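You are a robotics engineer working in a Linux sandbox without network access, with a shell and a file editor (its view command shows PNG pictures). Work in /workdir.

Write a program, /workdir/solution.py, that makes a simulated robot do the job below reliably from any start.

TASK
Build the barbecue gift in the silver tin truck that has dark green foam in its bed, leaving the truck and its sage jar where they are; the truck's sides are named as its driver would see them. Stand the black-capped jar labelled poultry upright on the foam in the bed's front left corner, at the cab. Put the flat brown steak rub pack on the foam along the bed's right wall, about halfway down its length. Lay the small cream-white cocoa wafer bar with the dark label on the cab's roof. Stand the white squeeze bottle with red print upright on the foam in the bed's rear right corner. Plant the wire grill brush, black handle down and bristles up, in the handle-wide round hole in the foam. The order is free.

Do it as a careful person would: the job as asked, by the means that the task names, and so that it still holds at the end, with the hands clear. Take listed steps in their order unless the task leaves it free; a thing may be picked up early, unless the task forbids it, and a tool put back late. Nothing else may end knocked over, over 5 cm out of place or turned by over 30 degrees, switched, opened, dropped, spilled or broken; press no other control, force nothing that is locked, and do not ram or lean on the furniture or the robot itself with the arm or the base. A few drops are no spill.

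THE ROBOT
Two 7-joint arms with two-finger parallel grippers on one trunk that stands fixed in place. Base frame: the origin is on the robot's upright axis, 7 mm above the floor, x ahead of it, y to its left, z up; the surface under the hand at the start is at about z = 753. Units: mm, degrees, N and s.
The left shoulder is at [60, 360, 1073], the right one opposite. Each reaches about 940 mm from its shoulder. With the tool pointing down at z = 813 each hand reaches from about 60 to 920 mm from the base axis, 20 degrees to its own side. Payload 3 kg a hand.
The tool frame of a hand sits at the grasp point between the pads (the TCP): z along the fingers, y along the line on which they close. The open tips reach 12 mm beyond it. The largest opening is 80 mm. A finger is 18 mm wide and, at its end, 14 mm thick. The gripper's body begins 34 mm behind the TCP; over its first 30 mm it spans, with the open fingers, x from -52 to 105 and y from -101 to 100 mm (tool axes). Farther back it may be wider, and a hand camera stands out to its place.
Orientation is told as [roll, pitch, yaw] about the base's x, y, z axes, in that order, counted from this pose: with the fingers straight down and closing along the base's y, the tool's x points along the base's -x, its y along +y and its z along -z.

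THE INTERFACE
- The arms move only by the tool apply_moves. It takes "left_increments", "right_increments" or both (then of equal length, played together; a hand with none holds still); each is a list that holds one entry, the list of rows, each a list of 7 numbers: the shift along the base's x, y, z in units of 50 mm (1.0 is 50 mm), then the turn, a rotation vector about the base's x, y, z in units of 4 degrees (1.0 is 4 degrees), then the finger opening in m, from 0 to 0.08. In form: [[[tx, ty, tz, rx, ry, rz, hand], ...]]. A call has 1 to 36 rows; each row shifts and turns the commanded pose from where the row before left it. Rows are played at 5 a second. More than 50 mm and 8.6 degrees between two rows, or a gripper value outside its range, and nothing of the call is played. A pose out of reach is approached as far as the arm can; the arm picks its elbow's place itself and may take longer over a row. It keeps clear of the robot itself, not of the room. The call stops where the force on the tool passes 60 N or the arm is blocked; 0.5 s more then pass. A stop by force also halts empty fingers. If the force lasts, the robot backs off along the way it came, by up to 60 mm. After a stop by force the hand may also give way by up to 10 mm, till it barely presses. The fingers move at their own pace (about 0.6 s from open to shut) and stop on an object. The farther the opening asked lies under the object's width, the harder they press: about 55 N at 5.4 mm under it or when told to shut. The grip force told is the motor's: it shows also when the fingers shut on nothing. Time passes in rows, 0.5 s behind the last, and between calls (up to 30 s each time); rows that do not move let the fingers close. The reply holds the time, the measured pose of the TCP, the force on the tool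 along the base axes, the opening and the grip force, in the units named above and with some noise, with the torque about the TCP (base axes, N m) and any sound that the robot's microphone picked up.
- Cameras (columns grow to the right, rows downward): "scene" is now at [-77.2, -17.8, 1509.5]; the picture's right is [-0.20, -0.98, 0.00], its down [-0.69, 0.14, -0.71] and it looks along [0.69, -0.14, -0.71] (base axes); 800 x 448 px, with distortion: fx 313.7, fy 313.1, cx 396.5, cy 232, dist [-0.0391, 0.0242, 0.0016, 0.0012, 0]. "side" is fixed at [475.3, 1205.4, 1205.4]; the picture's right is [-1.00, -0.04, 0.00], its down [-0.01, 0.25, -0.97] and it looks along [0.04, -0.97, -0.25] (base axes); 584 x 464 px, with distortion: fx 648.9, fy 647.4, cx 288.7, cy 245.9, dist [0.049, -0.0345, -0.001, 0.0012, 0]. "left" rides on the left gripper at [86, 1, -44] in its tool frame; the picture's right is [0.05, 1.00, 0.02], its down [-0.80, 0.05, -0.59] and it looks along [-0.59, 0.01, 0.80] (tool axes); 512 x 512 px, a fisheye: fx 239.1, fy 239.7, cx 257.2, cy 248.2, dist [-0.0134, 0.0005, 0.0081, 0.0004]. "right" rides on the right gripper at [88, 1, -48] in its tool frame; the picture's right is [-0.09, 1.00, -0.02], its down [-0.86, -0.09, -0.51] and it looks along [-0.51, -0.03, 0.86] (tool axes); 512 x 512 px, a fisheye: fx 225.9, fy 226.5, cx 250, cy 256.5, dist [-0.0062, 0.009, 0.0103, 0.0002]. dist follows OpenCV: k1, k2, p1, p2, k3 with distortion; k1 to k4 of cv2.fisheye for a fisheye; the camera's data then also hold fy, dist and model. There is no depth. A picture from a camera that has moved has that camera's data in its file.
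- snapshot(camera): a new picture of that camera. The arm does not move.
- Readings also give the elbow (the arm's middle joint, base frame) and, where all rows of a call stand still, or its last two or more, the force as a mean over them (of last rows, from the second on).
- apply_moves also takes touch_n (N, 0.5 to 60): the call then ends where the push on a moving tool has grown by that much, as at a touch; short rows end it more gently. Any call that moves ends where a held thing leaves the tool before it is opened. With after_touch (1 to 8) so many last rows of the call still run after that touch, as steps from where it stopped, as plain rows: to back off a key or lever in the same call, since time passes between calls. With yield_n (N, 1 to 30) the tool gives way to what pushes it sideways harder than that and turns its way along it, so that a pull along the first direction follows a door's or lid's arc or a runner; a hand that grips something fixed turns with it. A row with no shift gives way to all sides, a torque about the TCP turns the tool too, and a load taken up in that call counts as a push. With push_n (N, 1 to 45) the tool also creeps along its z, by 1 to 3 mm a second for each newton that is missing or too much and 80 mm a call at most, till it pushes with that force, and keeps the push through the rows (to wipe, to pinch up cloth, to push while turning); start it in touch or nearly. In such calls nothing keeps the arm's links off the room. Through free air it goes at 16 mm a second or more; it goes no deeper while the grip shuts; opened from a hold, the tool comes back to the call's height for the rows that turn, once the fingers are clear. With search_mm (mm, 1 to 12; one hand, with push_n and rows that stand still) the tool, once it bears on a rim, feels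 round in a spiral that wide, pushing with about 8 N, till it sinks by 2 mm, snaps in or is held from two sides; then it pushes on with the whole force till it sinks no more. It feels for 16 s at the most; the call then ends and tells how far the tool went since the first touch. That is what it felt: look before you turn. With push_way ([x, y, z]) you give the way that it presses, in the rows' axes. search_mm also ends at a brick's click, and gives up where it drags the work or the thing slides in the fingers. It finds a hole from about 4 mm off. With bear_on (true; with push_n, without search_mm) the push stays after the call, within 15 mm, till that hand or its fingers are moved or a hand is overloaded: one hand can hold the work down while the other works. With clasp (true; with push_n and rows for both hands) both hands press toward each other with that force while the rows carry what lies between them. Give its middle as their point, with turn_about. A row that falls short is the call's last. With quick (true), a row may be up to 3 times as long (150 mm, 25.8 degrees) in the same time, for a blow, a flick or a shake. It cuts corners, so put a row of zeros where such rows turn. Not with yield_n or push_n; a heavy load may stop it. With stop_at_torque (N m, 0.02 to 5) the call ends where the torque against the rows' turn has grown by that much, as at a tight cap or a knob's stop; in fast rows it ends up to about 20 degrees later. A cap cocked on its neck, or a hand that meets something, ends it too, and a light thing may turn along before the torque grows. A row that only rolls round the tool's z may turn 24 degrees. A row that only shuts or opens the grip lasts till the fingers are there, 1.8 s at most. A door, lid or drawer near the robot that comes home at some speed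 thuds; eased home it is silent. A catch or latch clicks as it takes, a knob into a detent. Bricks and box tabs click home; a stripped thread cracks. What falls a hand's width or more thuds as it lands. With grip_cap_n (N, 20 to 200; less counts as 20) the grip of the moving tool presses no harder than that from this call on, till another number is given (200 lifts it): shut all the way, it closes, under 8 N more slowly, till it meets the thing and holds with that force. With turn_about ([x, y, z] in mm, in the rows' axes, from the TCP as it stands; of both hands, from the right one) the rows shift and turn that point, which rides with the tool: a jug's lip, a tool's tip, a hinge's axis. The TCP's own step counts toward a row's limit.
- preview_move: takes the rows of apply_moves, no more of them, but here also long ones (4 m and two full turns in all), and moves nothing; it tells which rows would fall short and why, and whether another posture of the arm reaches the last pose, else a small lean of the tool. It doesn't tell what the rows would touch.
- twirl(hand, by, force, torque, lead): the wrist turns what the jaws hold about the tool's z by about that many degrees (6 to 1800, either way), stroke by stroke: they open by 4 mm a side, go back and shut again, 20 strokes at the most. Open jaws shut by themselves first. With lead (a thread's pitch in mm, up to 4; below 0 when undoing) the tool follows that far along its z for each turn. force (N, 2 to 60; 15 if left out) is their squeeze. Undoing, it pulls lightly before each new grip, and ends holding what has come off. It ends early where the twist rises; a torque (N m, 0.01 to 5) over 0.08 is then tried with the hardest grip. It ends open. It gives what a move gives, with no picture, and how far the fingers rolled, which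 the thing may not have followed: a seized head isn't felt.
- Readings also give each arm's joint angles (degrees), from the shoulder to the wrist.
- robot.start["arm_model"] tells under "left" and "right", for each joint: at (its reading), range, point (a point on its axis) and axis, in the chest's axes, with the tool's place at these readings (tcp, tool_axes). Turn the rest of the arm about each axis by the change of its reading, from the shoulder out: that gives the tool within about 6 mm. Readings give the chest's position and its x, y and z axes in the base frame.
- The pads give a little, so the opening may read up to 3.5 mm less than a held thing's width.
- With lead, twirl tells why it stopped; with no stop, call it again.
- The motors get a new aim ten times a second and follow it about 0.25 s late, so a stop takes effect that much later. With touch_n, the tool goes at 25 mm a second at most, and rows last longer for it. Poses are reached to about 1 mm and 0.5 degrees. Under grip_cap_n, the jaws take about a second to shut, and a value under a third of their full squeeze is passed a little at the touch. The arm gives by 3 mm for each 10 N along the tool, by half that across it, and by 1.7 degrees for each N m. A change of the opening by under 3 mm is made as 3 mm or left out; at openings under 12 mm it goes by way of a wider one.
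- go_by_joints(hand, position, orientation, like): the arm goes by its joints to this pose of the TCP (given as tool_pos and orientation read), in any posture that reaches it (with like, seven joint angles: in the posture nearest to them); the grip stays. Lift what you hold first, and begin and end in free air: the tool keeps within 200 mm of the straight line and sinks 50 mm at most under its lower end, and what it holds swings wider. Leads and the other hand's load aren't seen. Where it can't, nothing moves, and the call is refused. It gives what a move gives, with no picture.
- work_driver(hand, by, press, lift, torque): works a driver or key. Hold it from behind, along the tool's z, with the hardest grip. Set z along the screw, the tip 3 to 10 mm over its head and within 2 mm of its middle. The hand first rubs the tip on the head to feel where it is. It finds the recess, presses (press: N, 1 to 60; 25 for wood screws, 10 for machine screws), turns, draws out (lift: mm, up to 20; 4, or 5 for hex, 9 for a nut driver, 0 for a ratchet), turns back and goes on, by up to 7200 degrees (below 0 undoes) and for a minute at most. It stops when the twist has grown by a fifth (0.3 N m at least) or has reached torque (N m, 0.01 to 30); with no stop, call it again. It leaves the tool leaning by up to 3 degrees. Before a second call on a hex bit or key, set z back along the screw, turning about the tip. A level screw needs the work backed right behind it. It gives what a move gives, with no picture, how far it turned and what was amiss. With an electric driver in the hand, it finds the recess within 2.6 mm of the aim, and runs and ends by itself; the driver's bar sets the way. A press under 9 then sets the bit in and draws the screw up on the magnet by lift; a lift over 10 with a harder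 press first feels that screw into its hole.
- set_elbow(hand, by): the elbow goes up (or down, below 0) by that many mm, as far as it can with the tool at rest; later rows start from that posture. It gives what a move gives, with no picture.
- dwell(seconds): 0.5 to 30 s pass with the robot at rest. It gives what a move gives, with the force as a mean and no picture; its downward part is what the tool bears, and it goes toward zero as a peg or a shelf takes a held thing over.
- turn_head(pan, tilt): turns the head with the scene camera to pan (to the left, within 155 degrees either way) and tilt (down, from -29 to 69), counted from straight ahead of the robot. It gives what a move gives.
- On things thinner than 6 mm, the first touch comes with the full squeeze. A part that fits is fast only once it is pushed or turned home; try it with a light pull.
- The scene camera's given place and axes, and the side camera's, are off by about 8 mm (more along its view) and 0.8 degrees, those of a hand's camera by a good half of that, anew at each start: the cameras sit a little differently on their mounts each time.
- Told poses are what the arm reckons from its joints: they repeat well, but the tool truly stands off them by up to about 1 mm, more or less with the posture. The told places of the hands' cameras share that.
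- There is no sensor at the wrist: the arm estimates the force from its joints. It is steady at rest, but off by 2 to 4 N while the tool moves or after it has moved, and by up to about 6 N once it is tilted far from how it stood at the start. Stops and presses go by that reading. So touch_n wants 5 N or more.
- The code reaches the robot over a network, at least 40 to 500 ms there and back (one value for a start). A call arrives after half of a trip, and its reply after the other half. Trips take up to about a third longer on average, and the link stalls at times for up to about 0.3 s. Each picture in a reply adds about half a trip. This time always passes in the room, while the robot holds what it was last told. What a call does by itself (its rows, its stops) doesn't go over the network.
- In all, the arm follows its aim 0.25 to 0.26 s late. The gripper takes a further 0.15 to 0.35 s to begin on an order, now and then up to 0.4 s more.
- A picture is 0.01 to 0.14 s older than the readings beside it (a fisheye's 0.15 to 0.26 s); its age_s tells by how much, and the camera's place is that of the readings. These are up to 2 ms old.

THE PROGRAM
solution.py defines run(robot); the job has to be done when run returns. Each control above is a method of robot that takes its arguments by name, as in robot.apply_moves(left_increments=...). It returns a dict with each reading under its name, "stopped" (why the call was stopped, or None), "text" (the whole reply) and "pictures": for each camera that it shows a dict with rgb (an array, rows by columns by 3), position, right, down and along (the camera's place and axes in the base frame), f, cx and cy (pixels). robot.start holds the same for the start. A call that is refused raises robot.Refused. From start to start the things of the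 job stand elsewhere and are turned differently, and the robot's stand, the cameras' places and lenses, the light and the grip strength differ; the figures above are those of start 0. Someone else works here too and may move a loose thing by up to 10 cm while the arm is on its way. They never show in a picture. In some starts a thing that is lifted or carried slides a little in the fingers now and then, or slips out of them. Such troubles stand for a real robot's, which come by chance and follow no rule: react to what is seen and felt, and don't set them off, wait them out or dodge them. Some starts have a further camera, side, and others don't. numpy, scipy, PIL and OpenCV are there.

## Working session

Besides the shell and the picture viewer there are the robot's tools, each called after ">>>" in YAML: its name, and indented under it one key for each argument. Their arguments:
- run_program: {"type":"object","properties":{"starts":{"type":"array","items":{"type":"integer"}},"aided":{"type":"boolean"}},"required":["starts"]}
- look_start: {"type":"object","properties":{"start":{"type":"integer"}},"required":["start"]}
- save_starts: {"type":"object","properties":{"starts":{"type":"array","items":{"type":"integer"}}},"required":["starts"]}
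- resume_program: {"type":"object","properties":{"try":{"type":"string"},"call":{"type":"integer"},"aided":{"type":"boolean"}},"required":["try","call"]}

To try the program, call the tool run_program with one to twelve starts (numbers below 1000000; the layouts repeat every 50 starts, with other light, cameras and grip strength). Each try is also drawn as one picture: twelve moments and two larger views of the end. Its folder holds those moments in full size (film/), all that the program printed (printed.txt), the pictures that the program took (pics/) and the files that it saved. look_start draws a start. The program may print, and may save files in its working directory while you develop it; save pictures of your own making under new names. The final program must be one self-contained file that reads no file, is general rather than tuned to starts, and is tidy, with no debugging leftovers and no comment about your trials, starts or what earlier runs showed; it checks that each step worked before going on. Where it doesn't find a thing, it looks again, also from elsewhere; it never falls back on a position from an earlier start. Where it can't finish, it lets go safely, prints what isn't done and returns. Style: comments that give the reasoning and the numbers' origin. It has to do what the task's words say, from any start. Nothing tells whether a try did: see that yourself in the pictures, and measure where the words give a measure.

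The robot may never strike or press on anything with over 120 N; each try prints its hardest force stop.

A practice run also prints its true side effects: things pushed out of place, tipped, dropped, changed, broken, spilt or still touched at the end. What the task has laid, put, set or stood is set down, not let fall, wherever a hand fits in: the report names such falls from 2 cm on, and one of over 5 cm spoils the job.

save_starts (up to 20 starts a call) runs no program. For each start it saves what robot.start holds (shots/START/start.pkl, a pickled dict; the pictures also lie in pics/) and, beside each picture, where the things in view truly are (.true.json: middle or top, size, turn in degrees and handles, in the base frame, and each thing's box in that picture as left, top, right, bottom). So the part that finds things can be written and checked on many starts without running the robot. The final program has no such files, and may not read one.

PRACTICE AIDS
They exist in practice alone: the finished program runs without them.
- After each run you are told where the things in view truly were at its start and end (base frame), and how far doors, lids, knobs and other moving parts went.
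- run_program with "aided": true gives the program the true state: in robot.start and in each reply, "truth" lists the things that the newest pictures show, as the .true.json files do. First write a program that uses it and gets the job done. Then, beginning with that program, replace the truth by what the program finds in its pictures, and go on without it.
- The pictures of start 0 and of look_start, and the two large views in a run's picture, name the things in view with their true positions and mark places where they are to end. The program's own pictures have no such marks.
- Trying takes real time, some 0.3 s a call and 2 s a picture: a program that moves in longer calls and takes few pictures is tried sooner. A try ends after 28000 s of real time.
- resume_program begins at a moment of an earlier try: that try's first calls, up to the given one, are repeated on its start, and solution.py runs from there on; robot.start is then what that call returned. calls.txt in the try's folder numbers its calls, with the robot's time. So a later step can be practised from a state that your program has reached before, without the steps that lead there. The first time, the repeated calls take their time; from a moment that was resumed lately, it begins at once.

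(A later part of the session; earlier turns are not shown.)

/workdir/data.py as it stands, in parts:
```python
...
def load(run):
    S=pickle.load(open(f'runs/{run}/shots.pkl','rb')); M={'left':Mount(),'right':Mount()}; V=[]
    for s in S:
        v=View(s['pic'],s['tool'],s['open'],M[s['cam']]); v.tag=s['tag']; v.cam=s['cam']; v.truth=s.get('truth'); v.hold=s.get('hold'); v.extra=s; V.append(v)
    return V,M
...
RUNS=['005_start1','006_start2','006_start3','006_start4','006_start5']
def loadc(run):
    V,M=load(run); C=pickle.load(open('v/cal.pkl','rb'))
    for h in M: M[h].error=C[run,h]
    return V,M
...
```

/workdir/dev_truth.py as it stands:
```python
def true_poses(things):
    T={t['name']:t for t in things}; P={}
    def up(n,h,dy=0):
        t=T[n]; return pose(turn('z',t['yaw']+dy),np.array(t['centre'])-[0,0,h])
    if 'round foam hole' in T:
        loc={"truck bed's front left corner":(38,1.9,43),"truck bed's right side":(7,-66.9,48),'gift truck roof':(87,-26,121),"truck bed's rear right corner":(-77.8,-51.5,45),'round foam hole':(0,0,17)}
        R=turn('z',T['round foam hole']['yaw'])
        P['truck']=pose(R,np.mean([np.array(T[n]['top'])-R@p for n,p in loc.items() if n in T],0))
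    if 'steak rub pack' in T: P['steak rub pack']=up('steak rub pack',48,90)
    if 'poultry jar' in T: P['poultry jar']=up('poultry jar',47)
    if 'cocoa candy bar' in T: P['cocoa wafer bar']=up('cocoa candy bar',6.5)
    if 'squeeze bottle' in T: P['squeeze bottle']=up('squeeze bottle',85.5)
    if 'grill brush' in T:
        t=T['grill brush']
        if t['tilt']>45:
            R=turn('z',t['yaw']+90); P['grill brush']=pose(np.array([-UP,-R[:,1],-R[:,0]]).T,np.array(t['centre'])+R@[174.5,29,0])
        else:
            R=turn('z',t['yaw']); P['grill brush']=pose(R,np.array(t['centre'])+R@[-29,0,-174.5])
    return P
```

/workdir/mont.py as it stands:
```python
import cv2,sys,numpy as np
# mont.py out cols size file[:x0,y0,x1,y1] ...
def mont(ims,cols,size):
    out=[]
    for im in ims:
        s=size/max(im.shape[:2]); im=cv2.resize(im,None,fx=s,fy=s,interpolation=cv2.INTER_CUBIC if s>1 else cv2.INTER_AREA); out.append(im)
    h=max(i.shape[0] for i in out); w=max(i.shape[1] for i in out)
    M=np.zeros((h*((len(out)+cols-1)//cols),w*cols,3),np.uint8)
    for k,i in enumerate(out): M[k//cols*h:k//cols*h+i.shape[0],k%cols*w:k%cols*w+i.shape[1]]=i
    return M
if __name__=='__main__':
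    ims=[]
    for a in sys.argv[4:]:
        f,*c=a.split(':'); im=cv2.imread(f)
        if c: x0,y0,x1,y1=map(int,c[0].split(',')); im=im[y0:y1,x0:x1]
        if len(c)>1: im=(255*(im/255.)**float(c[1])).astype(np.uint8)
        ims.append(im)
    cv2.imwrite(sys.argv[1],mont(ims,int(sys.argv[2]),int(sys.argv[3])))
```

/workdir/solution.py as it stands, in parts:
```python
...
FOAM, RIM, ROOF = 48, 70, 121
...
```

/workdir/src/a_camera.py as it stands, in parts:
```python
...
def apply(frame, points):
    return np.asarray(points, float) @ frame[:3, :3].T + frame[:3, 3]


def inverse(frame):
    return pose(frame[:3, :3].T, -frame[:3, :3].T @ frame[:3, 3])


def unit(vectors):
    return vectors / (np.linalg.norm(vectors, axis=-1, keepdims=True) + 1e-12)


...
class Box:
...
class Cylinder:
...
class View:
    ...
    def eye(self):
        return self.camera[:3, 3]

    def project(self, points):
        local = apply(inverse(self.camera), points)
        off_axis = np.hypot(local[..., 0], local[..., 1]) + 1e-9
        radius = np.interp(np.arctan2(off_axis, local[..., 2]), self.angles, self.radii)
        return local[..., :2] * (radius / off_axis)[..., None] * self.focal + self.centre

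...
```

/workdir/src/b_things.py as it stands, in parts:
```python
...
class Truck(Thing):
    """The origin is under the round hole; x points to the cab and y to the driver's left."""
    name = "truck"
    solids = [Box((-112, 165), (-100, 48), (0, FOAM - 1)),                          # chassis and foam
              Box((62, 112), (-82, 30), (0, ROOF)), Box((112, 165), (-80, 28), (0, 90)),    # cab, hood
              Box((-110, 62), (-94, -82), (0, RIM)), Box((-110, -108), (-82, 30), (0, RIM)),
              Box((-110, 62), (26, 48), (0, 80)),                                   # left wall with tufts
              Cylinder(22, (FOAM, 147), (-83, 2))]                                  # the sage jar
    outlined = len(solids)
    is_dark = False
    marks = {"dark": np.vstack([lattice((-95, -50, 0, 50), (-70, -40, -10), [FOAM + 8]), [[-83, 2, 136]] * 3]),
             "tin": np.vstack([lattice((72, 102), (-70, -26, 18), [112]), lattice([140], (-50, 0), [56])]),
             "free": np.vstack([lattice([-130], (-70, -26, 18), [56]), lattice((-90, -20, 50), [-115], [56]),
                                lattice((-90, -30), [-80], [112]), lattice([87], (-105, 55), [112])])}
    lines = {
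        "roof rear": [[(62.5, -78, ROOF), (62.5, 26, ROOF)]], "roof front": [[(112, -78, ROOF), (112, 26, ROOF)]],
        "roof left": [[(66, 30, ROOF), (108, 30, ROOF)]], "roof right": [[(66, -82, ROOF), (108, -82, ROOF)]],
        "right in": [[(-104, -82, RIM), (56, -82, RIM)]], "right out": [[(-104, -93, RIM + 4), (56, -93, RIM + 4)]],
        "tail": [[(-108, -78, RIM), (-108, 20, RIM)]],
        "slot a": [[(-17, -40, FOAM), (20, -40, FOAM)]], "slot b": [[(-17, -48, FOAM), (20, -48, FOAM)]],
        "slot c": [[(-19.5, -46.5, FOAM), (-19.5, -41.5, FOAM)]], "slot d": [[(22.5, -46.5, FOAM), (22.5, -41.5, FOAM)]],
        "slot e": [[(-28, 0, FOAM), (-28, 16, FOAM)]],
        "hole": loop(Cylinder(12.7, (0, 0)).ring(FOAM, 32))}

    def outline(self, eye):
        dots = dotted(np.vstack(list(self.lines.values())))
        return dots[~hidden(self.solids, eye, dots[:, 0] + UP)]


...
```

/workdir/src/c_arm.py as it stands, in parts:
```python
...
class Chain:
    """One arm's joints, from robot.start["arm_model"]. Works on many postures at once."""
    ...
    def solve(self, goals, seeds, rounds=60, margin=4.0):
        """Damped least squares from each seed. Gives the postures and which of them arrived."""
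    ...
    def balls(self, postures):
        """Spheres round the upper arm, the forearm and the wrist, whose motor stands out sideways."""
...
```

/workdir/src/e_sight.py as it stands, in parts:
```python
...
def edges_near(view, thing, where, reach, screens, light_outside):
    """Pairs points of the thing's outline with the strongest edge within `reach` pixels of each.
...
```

View /workdir/v/a.png

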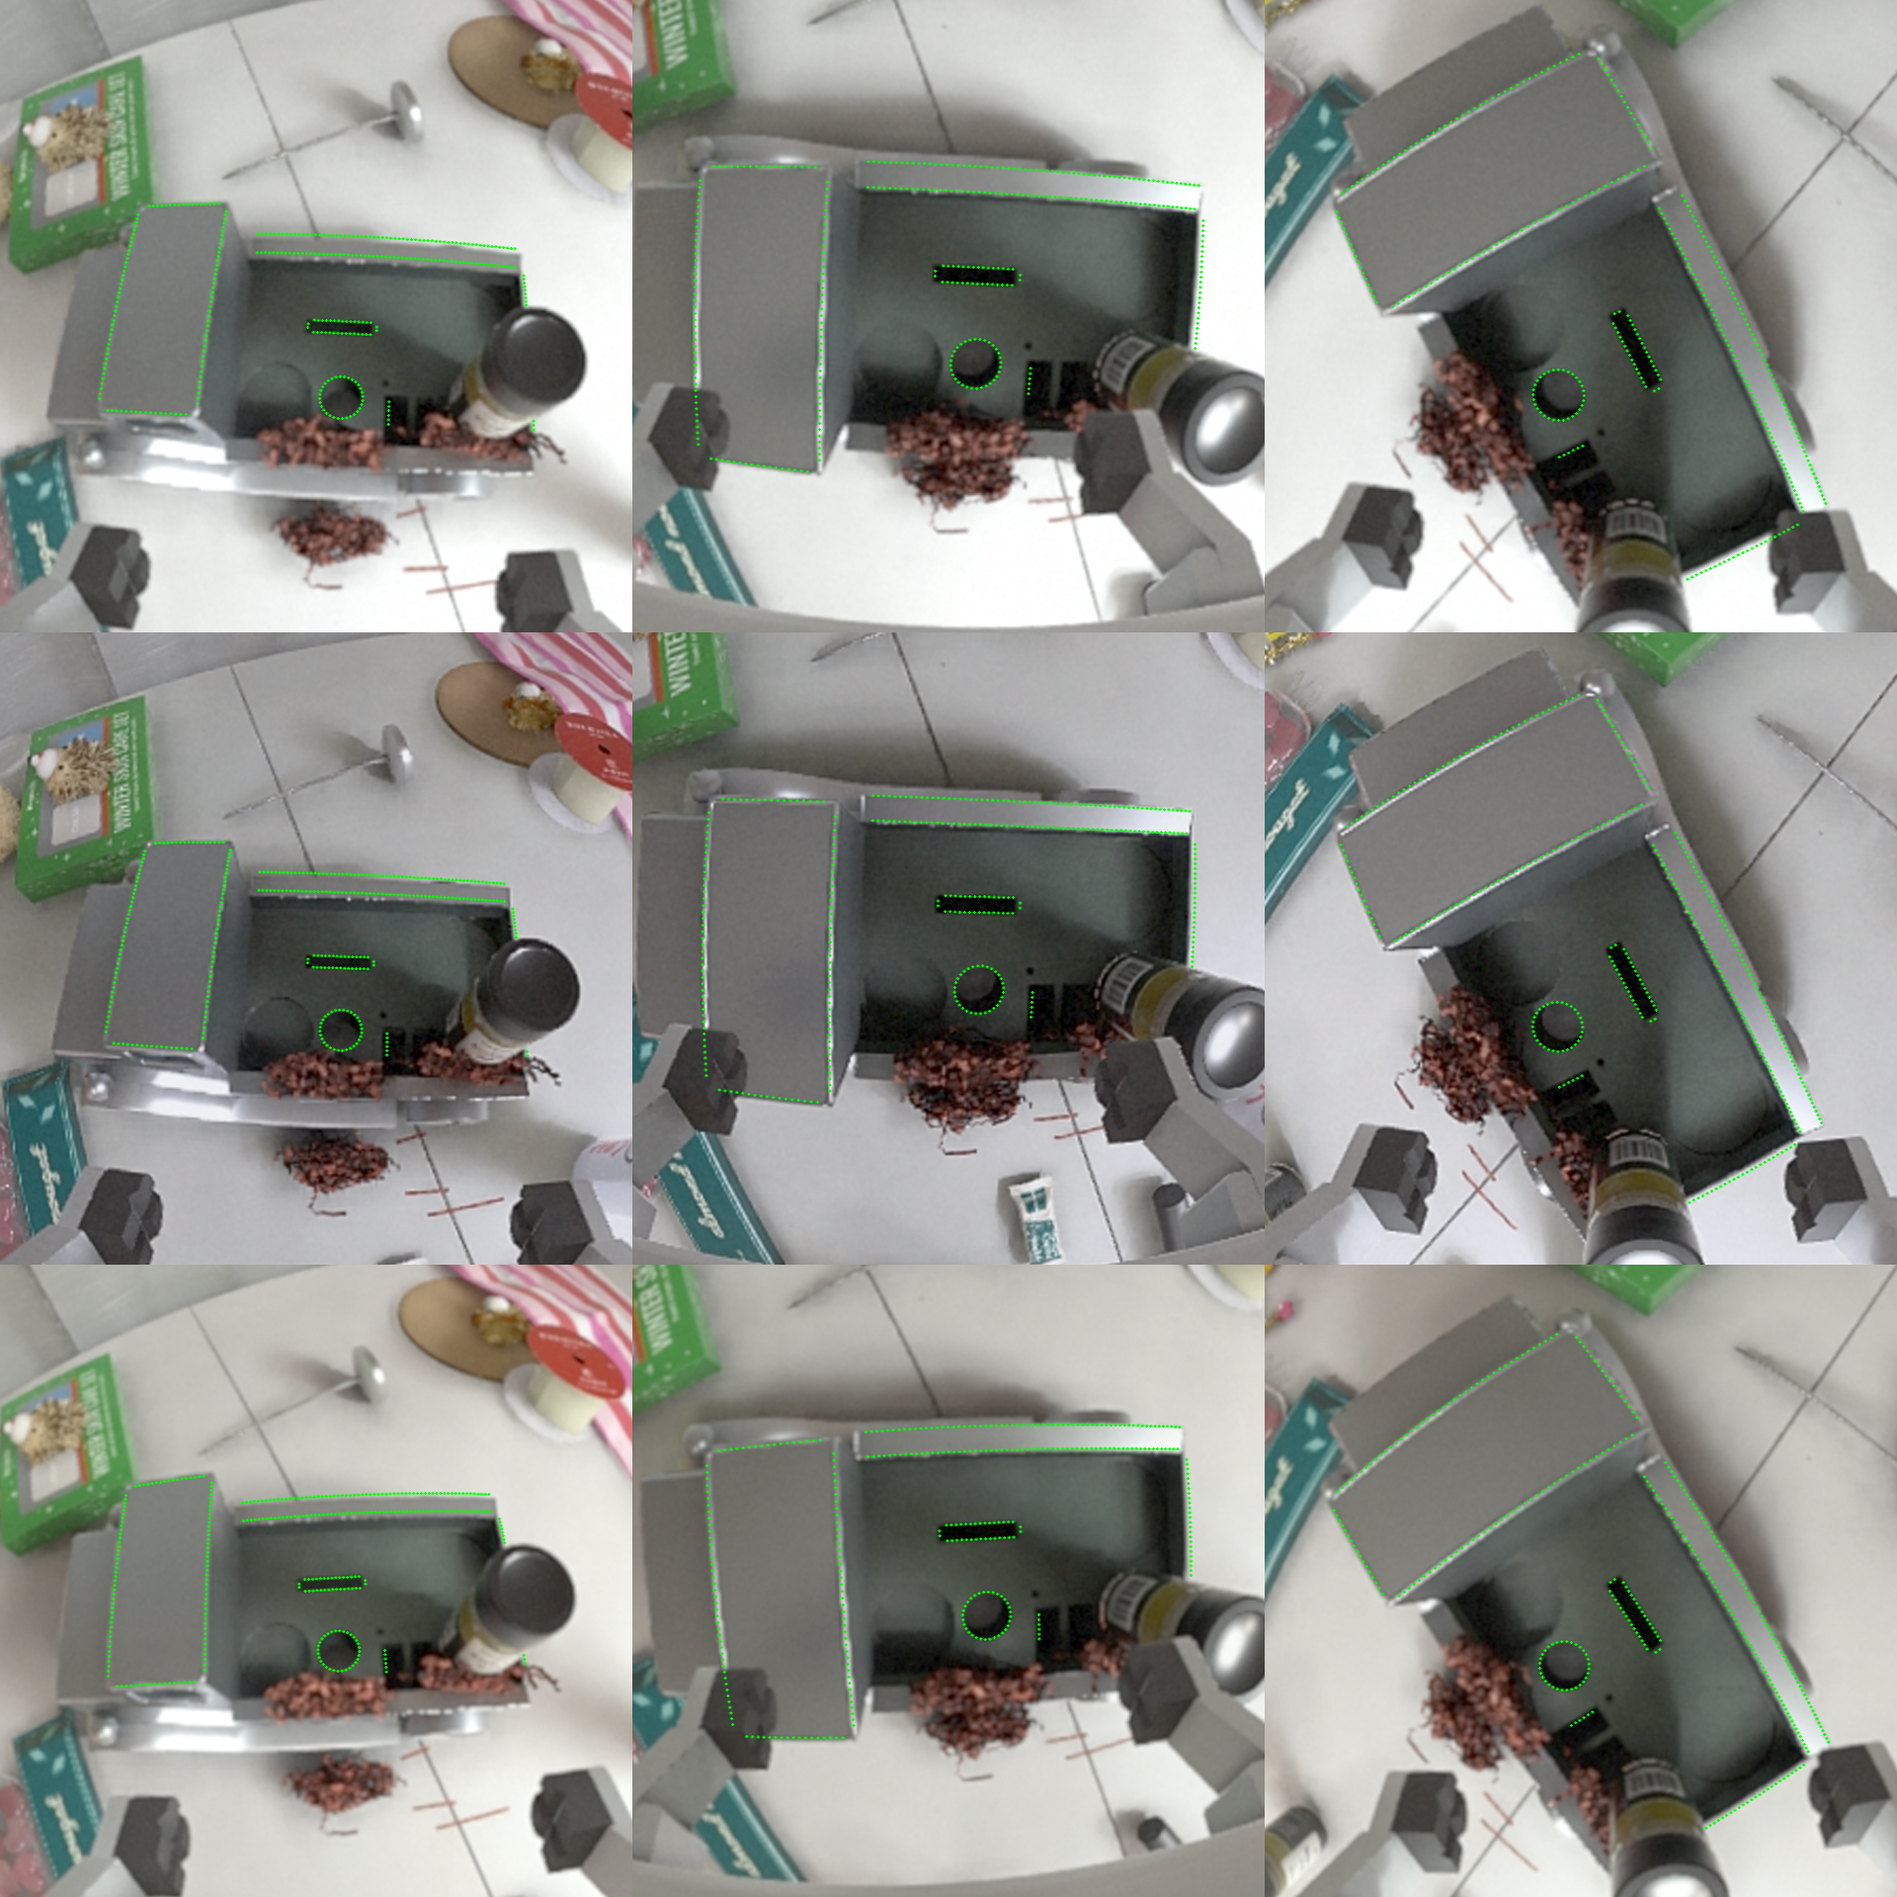

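```bash
cd /workdir && cat > t10.py <<'EOF'
from data import *
import json
o=[]
for k in range(20):
    S=pickle.load(open(f'shots/{k}/start.pkl','rb')); T={}
    for f in glob.glob(f'shots/{k}/**/*.true.json',recursive=True):
        j=json.load(open(f)); j=j if isinstance(j,list) else j['things']
        T.update({t['name']:t for t in j})
    P=true_poses(list(T.values())); o.append(apply(inverse(P['truck']),T['sage jar']['centre']))
print(np.mean(o,0),np.std(o,0))
D=[]
for r in RUNS:
    V,M=loadc(r); P=true_poses(V[8].truth); D+=[(v,P['truck']) for v in V[4:11]]
L=dict(Truck.lines)
L['right in']=[[(-104,-82,66),(56,-82,66)]]; L['right out']=[[(-104,-93,70),(56,-93,70)]]
L['tail']=[[(-107,-78,66),(-107,20,66)]]; L['slot e']=[[(-26.5,0,48),(-26.5,16,48)]]
L['left in']=[[(42,30,66),(58,30,66)]]; L['left out']=[[(40,41,70),(58,41,70)],[(-50,41,70),(-25,41,70)]]
L['hood']=[[(160,-70,75),(160,18,75)]]
class T1(Truck):
    solids=[Box((64, 110), (-80, 28), (0, ROOF-2)),Cylinder(22, (FOAM, 147), (-83, 2)),Box((-104, 160), (-80, 28), (0, FOAM - 1)),Box((-104,60),(31,38),(0,64)),Box((-104,60),(-90,-84),(0,63)),Box((-20,35),(26,48),(60,80))]
for name,segs in L.items():
    segs=np.array(segs,float); t=T1(); off=np.zeros(4)
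    for reach in (4,3,2,2,2):
        t.lines={0:segs*([1+off[3]/12.7]*2+[1] if name=='hole' else 1)+off[:3]}
        A=[];b=[];w=[]
        for v,P in D:
            try: pts,nr,ed,sure,ln=edges_near(v,t,P,reach,(),False)
            except Exception as e: continue
            if not len(pts): continue
            p0=v.project(apply(P,pts)); 
            ds=list(np.eye(3))+[pts*[1,1,0]/12.7*(name=='hole')]
            A.append(np.array([((v.project(apply(P,pts+d))-p0)*nr).sum(1) for d in ds]).T); b.append(((ed-p0)*nr).sum(1)); w.append(sure*ln)
        A=np.vstack(A);b=np.concatenate(b);w=np.concatenate(w); x=np.zeros(4)
        for _ in range(8):
            ww=w/(1+((b-A@x)*3/reach)**2)**2; x=np.linalg.solve((A.T*ww)@A+np.eye(4),(A.T*ww)@b)
        off+=x
    res=b-A@x
    print('%-11s'%name,(segs[0,0]+off[:3]).round(1),off.round(2),'n',len(b),'sure %.2f'%np.mean(w>0.3),'mad %.2f'%np.median(np.abs(res[w>0.3])))
EOF
python3 t10.py
```

```text
Traceback (most recent call last):
  File "/workdir/t10.py", line 9, in <module>
    P=true_poses(list(T.values())); o.append(apply(inverse(P['truck']),T['sage jar']['centre']))
                                                                       ~^^^^^^^^^^^^
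KeyError: 'sage jar'
```

```bash
cd /workdir && sed -i "s/^    P=true_poses(list(T.values())); o.append/    P=true_poses(list(T.values())); 'sage jar' in T and o.append/" t10.py && python3 t10.py; python3 - <<'EOF'
import pickle
S=pickle.load(open('/workdir/runs/005_start1/shots.pkl','rb'))
for t in S[9]['truth']: print({k:v for k,v in t.items() if k!='box'})
EOF
```

```text
[-83.23952553   1.56800982  95.        ] [0.118367   0.15378766 0.        ]
roof rear   [ 61.  -78.  120.1] [-1.47  0.   -0.93  0.  ] n 1304 sure 0.97 mad 0.36
roof front  [113.1 -78.  119.5] [ 1.11  0.   -1.54  0.  ] n 1237 sure 0.87 mad 0.61
roof left   [ 66.   30.7 121.3] [-0.    0.68  0.29  0.  ] n 550 sure 0.99 mad 0.34
roof right  [ 66.  -80.5 123.7] [-0.    1.46  2.67  0.  ] n 495 sure 0.96 mad 0.42
right in    [-104.   -82.1   61.6] [-0.   -0.12 -4.41  0.  ] n 1922 sure 1.00 mad 0.22
right out   [-104.   -95.4   65.8] [ 0.   -2.39 -4.18  0.  ] n 1901 sure 0.89 mad 0.25
tail        [-108.3  -78.    64. ] [-1.26 -0.   -2.    0.  ] n 591 sure 0.99 mad 0.40
slot a      [-17.  -40.   47.7] [-0.    0.   -0.32  0.  ] n 525 sure 1.00 mad 0.19
slot b      [-17.  -48.1  48.1] [-0.   -0.12  0.1   0.  ] n 524 sure 1.00 mad 0.20
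slot c      [-17.2 -46.5  48.7] [2.27 0.   0.67 0.  ] n 70 sure 0.99 mad 0.24
slot d      [ 23.1 -46.5  48. ] [ 0.56 -0.    0.    0.  ] n 68 sure 0.94 mad 0.34
slot e      [-26.2  -0.   48.4] [ 0.34 -0.    0.38  0.  ] n 166 sure 0.99 mad 0.30
hole        [12.6 -0.2 47.3] [-0.11 -0.23 -0.67 -0.32] n 893 sure 0.97 mad 0.30
left in     [42.  29.2 63.1] [-0.   -0.76 -2.87  0.  ] n 209 sure 0.99 mad 0.31
left out    [40.  42.7 65.4] [-0.    1.71 -4.64  0.  ] n 589 sure 0.96 mad 0.53
hood        [158.1 -70.   73.5] [-1.87  0.   -1.52  0.  ] n 1139 sure 0.03 mad 0.07
{'name': 'poultry jar', 'centre': [485.0, 264.0, 812.0], 'size': [42.0, 42.0, 94.0], 'yaw': -166.0, 'tilt': 0, 'foot_top_z': [765.0, 859.0]}
{'name': "truck bed's front left corner", 'top': [743.0, 28.0, 808.0], 'size': [48.0, 48.0], 'yaw': 67.0}
{'name': 'steak rub pack', 'centre': [315.0, -326.0, 813.0], 'size': [40.0, 13.0, 96.0], 'yaw': -62.0, 'tilt': 0, 'foot_top_z': [765.0, 861.0]}
{'name': "truck bed's right side", 'top': [794.0, -27.0, 813.0], 'size': [106.0, 28.0], 'yaw': 67.0}
{'name': 'cocoa candy bar', 'centre': [353.0, 146.0, 771.0], 'size': [85.0, 28.0, 13.0], 'yaw': -75.0, 'tilt': 0, 'foot_top_z': [765.0, 778.0]}
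{'name': 'gift truck roof', 'top': [788.0, 62.0, 886.0], 'size': [50.0, 110.0], 'yaw': 67.0}
{'name': 'squeeze bottle', 'centre': [517.0, -230.0, 850.0], 'size': [53.0, 53.0, 171.0], 'yaw': 154.0, 'tilt': 0, 'foot_top_z': [765.0, 936.0]}
{'name': "truck bed's rear right corner", 'top': [746.0, -99.0, 810.0], 'size': [58.0, 58.0], 'yaw': 67.0}
{'name': 'grill brush', 'centre': [338.0, -89.0, 778.0], 'size': [108.0, 28.0, 349.0], 'yaw': -95.0, 'tilt': 91, 'foot_top_z': [762.0, 794.0]}
{'name': 'round foam hole', 'top': [730.0, -7.0, 782.0], 'size': [26.0, 26.0], 'yaw': 67.0}
{'name': 'jar cap', 'centre': [695.0, -83.0, 901.0], 'size': [44.0, 44.0, 20.0], 'yaw': -115.0, 'tilt': 0, 'foot_top_z': [891.0, 912.0]}
{'name': 'paper shred tuft', 'centre': [705.0, 13.0, 835.0], 'corners': [[716.0, 39.0, 836.0], [716.0, 39.0, 836.0], [690.0, -7.0, 837.0], [701.0, -11.0, 834.0]], 'top_z': 844.0}
{'name': 'sage jar', 'centre': [695.0, -83.0, 860.0], 'size': [42.0, 42.0, 94.0], 'yaw': -115.0, 'tilt': 0, 'foot_top_z': [813.0, 907.0]}
{'name': 'tin gift truck', 'centre': [766.0, 13.0, 831.0], 'size': [286.0, 166.0, 109.0], 'yaw': 67.0, 'tilt': 0, 'foot_top_z': [777.0, 886.0]}
{'name': 'paper shred tuft', 'centre': [675.0, -72.0, 832.0], 'corners': [[689.0, -51.0, 829.0], [681.0, -51.0, 834.0], [662.0, -97.0, 833.0], [662.0, -97.0, 833.0]], 'top_z': 844.0}
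{'name': 'floral foam block', 'centre': [744.0, -39.0, 797.0], 'size': [168.0, 110.0, 31.0], 'yaw': 67.0, 'tilt': 0, 'foot_top_z': [782.0, 813.0]}
```

```bash
cd /workdir
cp solution.py v/aided_build.py; cat > solution.py <<'EOF'
import pickle
def run(robot):
    S=[]
    for pan,tilt in [(-60,15),(-100,15),(-145,15),(60,15),(100,15),(145,15)]:
        robot.turn_head(pan=pan,tilt=tilt); robot.dwell(seconds=0.5)
        S.append(dict(pic=robot.snapshot(camera='scene')['pictures']['scene'],tag='head %d'%pan))
    pickle.dump(S,open('shots.pkl','wb'))
EOF
```

```text
(no output)
```

>>> run_program:
  starts: [0,6]
  aided: true

```text
start 0: the program ran to its end; ended at 18 s after 18 calls; force stops 0; side effects: none; picture: runs/007_start0/film.png
truly, at the start (base frame, mm): poultry jar middle [681.0, 149.0, 800.0], turned -71.0 degrees; truck bed's front left corner top [848.0, 88.0, 796.0], turned 61.0 degrees; steak rub pack middle [596.0, -102.0, 801.0], turned -66.0 degrees; truck bed's right side top [894.0, 28.0, 801.0], turned 61.0 degrees; cocoa candy bar middle [405.0, 205.0, 759.0], turned -144.0 degrees; gift truck roof top [896.0, 118.0, 874.0], turned 61.0 degrees; squeeze bottle middle [691.0, -151.0, 838.0], turned 126.0 degrees; truck bed's rear right corner top [840.0, -39.0, 798.0], turned 61.0 degrees; grill brush middle [441.0, 19.0, 766.0], turned -84.0 degrees; round foam hole top [832.0, 54.0, 770.0], turned 61.0 degrees; nozzle tip cap middle [691.0, -151.0, 962.0], turned 126.0 degrees; cap tether middle [672.0, -145.0, 938.0]; nozzle cap middle [691.0, -151.0, 939.0], turned 126.0 degrees; jar cap middle [681.0, 149.0, 841.0], turned -71.0 degrees; jar cap middle [686.0, -349.0, 841.0], turned -93.0 degrees; garlic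 jar middle [686.0, -349.0, 800.0], turned -93.0 degrees
truly, at the end (base frame, mm): poultry jar middle [681.0, 149.0, 800.0], turned -71.0 degrees; truck bed's front left corner top [848.0, 88.0, 796.0], turned 61.0 degrees; steak rub pack middle [596.0, -102.0, 801.0], turned -66.0 degrees; truck bed's right side top [894.0, 28.0, 801.0], turned 61.0 degrees; cocoa candy bar middle [405.0, 205.0, 759.0], turned -144.0 degrees; gift truck roof top [896.0, 118.0, 874.0], turned 61.0 degrees; squeeze bottle middle [691.0, -151.0, 838.0], turned 126.0 degrees; truck bed's rear right corner top [840.0, -39.0, 798.0], turned 61.0 degrees; grill brush middle [441.0, 19.0, 766.0], turned -84.0 degrees; round foam hole top [832.0, 54.0, 770.0], turned 61.0 degrees; nozzle tip cap middle [691.0, -151.0, 962.0], turned 126.0 degrees; cap tether middle [672.0, -145.0, 938.0]; nozzle cap middle [691.0, -151.0, 939.0], turned 126.0 degrees; jar cap middle [681.0, 149.0, 841.0], turned -71.0 degrees; jar cap middle [686.0, -349.0, 841.0], turned -93.0 degrees; garlic jar middle [686.0, -349.0, 800.0], turned -93.0 degrees

start 6: the program ran to its end; ended at 22 s after 18 calls; force stops 0; side effects: none; picture: runs/007_start6/film.png
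truly, at the start (base frame, mm): poultry jar middle [594.0, 186.0, 804.0], turned -145.0 degrees; truck bed's front left corner top [839.0, 142.0, 800.0], turned 66.0 degrees; steak rub pack middle [622.0, -127.0, 805.0], turned 105.0 degrees; truck bed's right side top [889.0, 85.0, 805.0], turned 66.0 degrees; cocoa candy bar middle [449.0, 134.0, 764.0], turned -52.0 degrees; gift truck roof top [884.0, 175.0, 878.0], turned 66.0 degrees; squeeze bottle middle [658.0, -7.0, 843.0], turned -138.0 degrees; truck bed's rear right corner top [840.0, 14.0, 802.0], turned 66.0 degrees; grill brush middle [424.0, 2.0, 770.0], turned -109.0 degrees; round foam hole top [825.0, 106.0, 774.0], turned 66.0 degrees; nozzle tip cap middle [658.0, -7.0, 967.0], turned -138.0 degrees; cap tether middle [653.0, -27.0, 942.0]; nozzle cap middle [658.0, -7.0, 943.0], turned -138.0 degrees; jar cap middle [594.0, 186.0, 846.0], turned -145.0 degrees; jar cap middle [724.0, -296.0, 846.0], turned -99.0 degrees; jar cap middle [789.0, 31.0, 894.0], turned -116.0 degrees
truly, at the end (base frame, mm): poultry jar middle [594.0, 186.0, 804.0], turned -145.0 degrees; truck bed's front left corner top [839.0, 142.0, 800.0], turned 66.0 degrees; steak rub pack middle [622.0, -127.0, 805.0], turned 105.0 degrees; truck bed's right side top [889.0, 85.0, 805.0], turned 66.0 degrees; cocoa candy bar middle [449.0, 134.0, 764.0], turned -52.0 degrees; gift truck roof top [884.0, 175.0, 878.0], turned 66.0 degrees; squeeze bottle middle [658.0, -7.0, 843.0], turned -138.0 degrees; truck bed's rear right corner top [840.0, 14.0, 802.0], turned 66.0 degrees; grill brush middle [424.0, 2.0, 770.0], turned -109.0 degrees; round foam hole top [825.0, 106.0, 774.0], turned 66.0 degrees; nozzle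 tip cap middle [658.0, -7.0, 967.0], turned -138.0 degrees; cap tether middle [653.0, -27.0, 942.0]; nozzle cap middle [658.0, -7.0, 943.0], turned -138.0 degrees; jar cap middle [594.0, 186.0, 846.0], turned -145.0 degrees; jar cap middle [724.0, -296.0, 846.0], turned -99.0 degrees; jar cap middle [789.0, 31.0, 894.0], turned -116.0 degrees
```

```bash
cd /workdir && python3 - <<'EOF'
import pickle,cv2,numpy as np
rows=[]
for r in ('007_start0','007_start6'):
    S=pickle.load(open(f'runs/{r}/shots.pkl','rb'))
    ims=[cv2.resize((255*(s['pic']['rgb'][:,:,::-1]/255.)**0.7).astype(np.uint8),(600,336)) for s in S]
    rows+= [np.hstack(ims[:3]),np.hstack(ims[3:])]
cv2.imwrite('v/a.png',np.vstack(rows))
EOF
```

```text
(no output)
```

View /workdir/v/a.png

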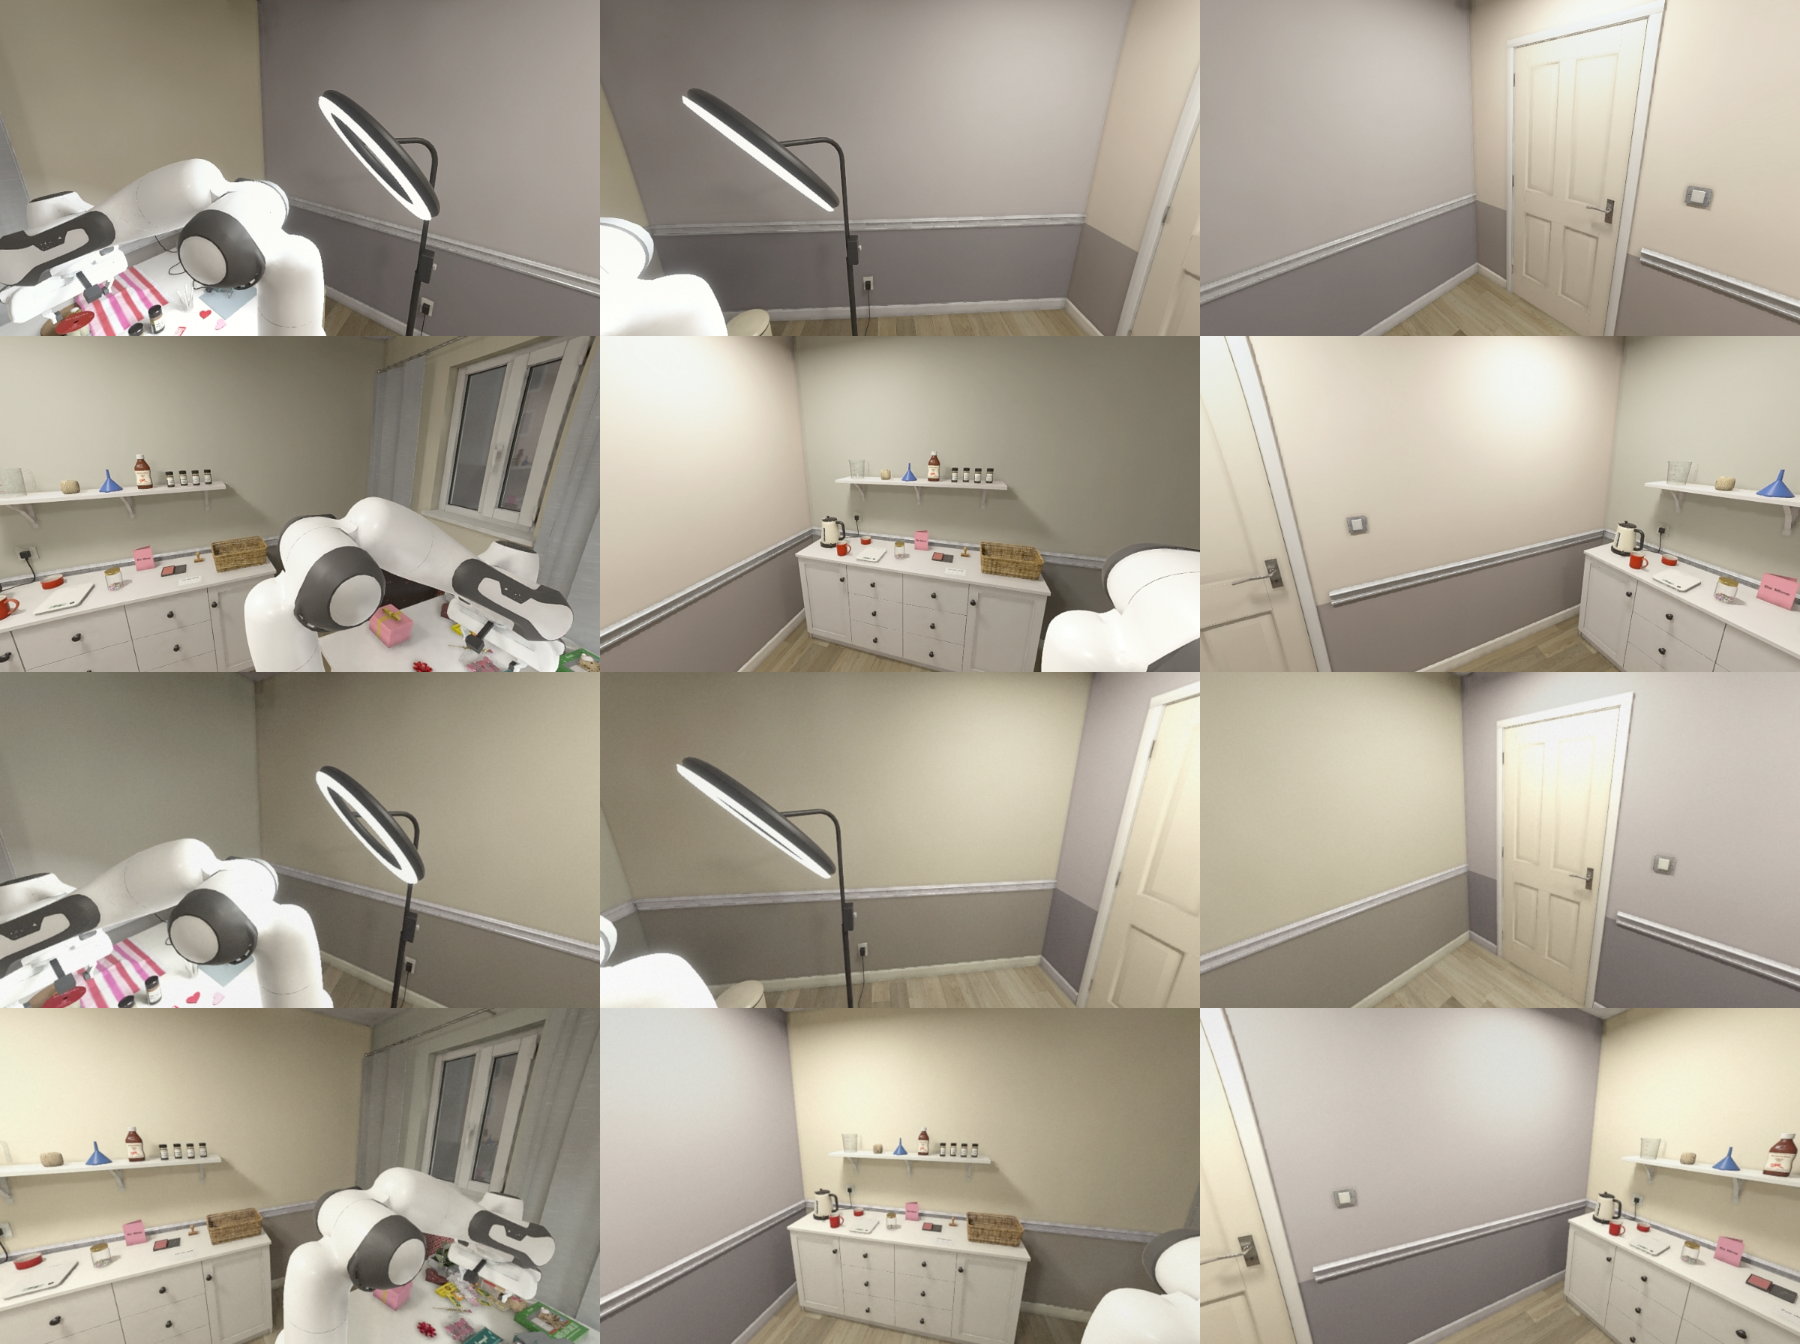

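```bash
cd /workdir && cat > t11.py <<'EOF'
from data import *
def ray(p,u,v):
    K=np.array([[p['f'],0,p['cx']],[0,p['fy'],p['cy']],[0,0,1]]); x=cv2.undistortPoints(np.array([[[u*4/3,v*4/3]]],float),K,np.array(p['dist']))[0,0]
    return np.array(p['position']),unit(x[0]*np.array(p['right'])+x[1]*np.array(p['down'])+np.array(p['along']))
for r,pts in (('007_start0',dict(pole=(250,260),top=(84,95),low=(235,207))),('007_start6',dict(pole=(246,256),top=(79,90),low=(231,203)))):
    S=pickle.load(open(f'runs/{r}/shots.pkl','rb')); p=S[1]['pic']
    for n,(u,v) in pts.items():
        o,d=ray(p,u,v); print(r,n,o.round(),d.round(2),[(o+d*k).round() for k in (750,850,950)])
# pole base from side camera
for k in range(20):
    S=pickle.load(open(f'shots/{k}/start.pkl','rb'))
    if k in (0,6):
        ch=Chain(S,'right')
        print(ch.balls(np.array([[25,-58,-40,151,0,60,0.],[-6,-42,-33,134,0,60,0]]))[0].round())
    print(k,S['right_tool_pos'],S['right_elbow'],S['left_tool_pos'],'side' in S['pictures'])
EOF
python3 t11.py; tail -5 runs/006_start0/log.txt runs/006_start6/log.txt; tail -3 runs/006_start0/calls.txt
```

```text
007_start0 pole [-182. -102. 1561.] [ 0.04 -0.82 -0.57] [array([-149., -719., 1136.]), array([-144., -801., 1079.]), array([-140., -883., 1023.])]
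007_start0 top [-182. -102. 1561.] [ 0.52 -0.85  0.05] [array([ 206., -742., 1600.]), array([ 258., -828., 1605.]), array([ 310., -913., 1610.])]
007_start0 low [-182. -102. 1561.] [ 0.1  -0.92 -0.38] [array([-110., -792., 1277.]), array([-100., -884., 1239.]), array([ -91., -976., 1201.])]
007_start6 pole [-182. -102. 1561.] [ 0.12 -0.81 -0.57] [array([ -91., -710., 1132.]), array([ -79., -791., 1075.]), array([ -67., -872., 1017.])]
007_start6 top [-182. -102. 1561.] [ 0.57 -0.82  0.07] [array([ 249., -713., 1613.]), array([ 307., -795., 1620.]), array([ 364., -876., 1627.])]
007_start6 low [-182. -102. 1561.] [ 0.18 -0.91 -0.38] [array([ -48., -784., 1280.]), array([ -30., -875., 1242.]), array([ -12., -966., 1205.])]
[[[ -54. -448. 1206.]
  [-130. -507. 1294.]
  [ -32. -507. 1297.]
  [  66. -507. 1300.]
  [ 164. -507. 1302.]
  [ 263. -507. 1305.]
  [ 264. -566. 1267.]
  [ 165. -566. 1264.]]

 [[ -38. -377. 1242.]
  [-104. -388. 1354.]
  [ -22. -442. 1362.]
  [  59. -496. 1371.]
  [ 141. -551. 1379.]
  [ 222. -605. 1387.]
  [ 188. -660. 1362.]
  [ 106. -606. 1353.]]]
0 [587.4, -226.9, 1111.3] [127.9, -342.1, 1391.8] [541.0, 261.7, 1073.7] True
1 [492.4, -236.0, 1138.1] [28.8, -350.9, 1397.8] [478.1, 204.5, 1035.2] True
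2 [484.8, -170.8, 1128.5] [44.0, -349.2, 1398.8] [561.5, 248.1, 1117.5] True
3 [405.8, -62.0, 1077.7] [45.1, -353.9, 1399.0] [457.0, 311.0, 1085.1] True
4 [628.8, -209.1, 1096.1] [172.0, -333.0, 1379.0] [498.4, 165.1, 1096.3] True
5 [510.0, -184.0, 1066.0] [79.1, -345.2, 1399.0] [541.0, 270.5, 1091.6] True
[[[ -54. -448. 1206.]
  [-130. -507. 1294.]
  [ -32. -507. 1297.]
  [  66. -507. 1300.]
  [ 164. -507. 1302.]
  [ 263. -507. 1305.]
  [ 264. -566. 1267.]
  [ 165. -566. 1264.]]

 [[ -38. -377. 1242.]
  [-104. -388. 1354.]
  [ -22. -442. 1362.]
  [  59. -496. 1371.]
  [ 141. -551. 1379.]
  [ 222. -605. 1387.]
  [ 188. -660. 1362.]
  [ 106. -606. 1353.]]]
6 [613.4, -164.8, 1096.5] [167.0, -325.0, 1379.0] [615.8, 315.9, 1109.1] True
7 [518.1, -271.7, 1126.4] [49.8, -354.0, 1399.0] [533.9, 230.2, 1057.4] True
8 [657.3, -154.4, 1123.3] [205.0, -314.1, 1362.0] [479.7, 269.1, 1071.7] True
9 [545.3, -159.7, 1084.5] [113.1, -335.9, 1394.1] [623.1, 263.1, 1127.9] True
10 [406.3, -58.4, 1109.3] [41.9, -358.0, 1398.9] [587.4, 359.7, 1049.1] True
11 [478.4, -80.0, 1075.3] [91.9, -334.9, 1396.9] [502.6, 263.4, 1096.5] True
12 [483.5, -40.3, 1038.5] [121.1, -312.9, 1389.8] [431.1, 309.8, 1115.7] True
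13 [496.4, -133.5, 1039.5] [95.0, -337.0, 1397.0] [446.4, 379.7, 1124.9] True
14 [503.4, -184.1, 1033.6] [85.0, -343.8, 1398.0] [488.9, 186.8, 1072.8] True
15 [561.1, -252.4, 1080.9] [104.9, -347.1, 1395.8] [507.9, 199.3, 1099.6] True
16 [514.2, -232.2, 1054.4] [73.0, -348.0, 1398.8] [505.0, 260.2, 1107.5] True
17 [669.2, -160.6, 1066.4] [222.1, -312.9, 1353.1] [536.0, 246.4, 1122.8] True
18 [532.9, -343.0, 1038.9] [83.1, -359.1, 1399.2] [542.0, 143.9, 1119.9] True
19 [554.2, -30.7, 1104.6] [160.0, -296.0, 1377.2] [476.3, 430.4, 1063.0] True
8 9.5 s snapshot
9 11.2 s go_by_joints
10 12.3 s go_by_jointstail: option used in invalid context -- 5
```

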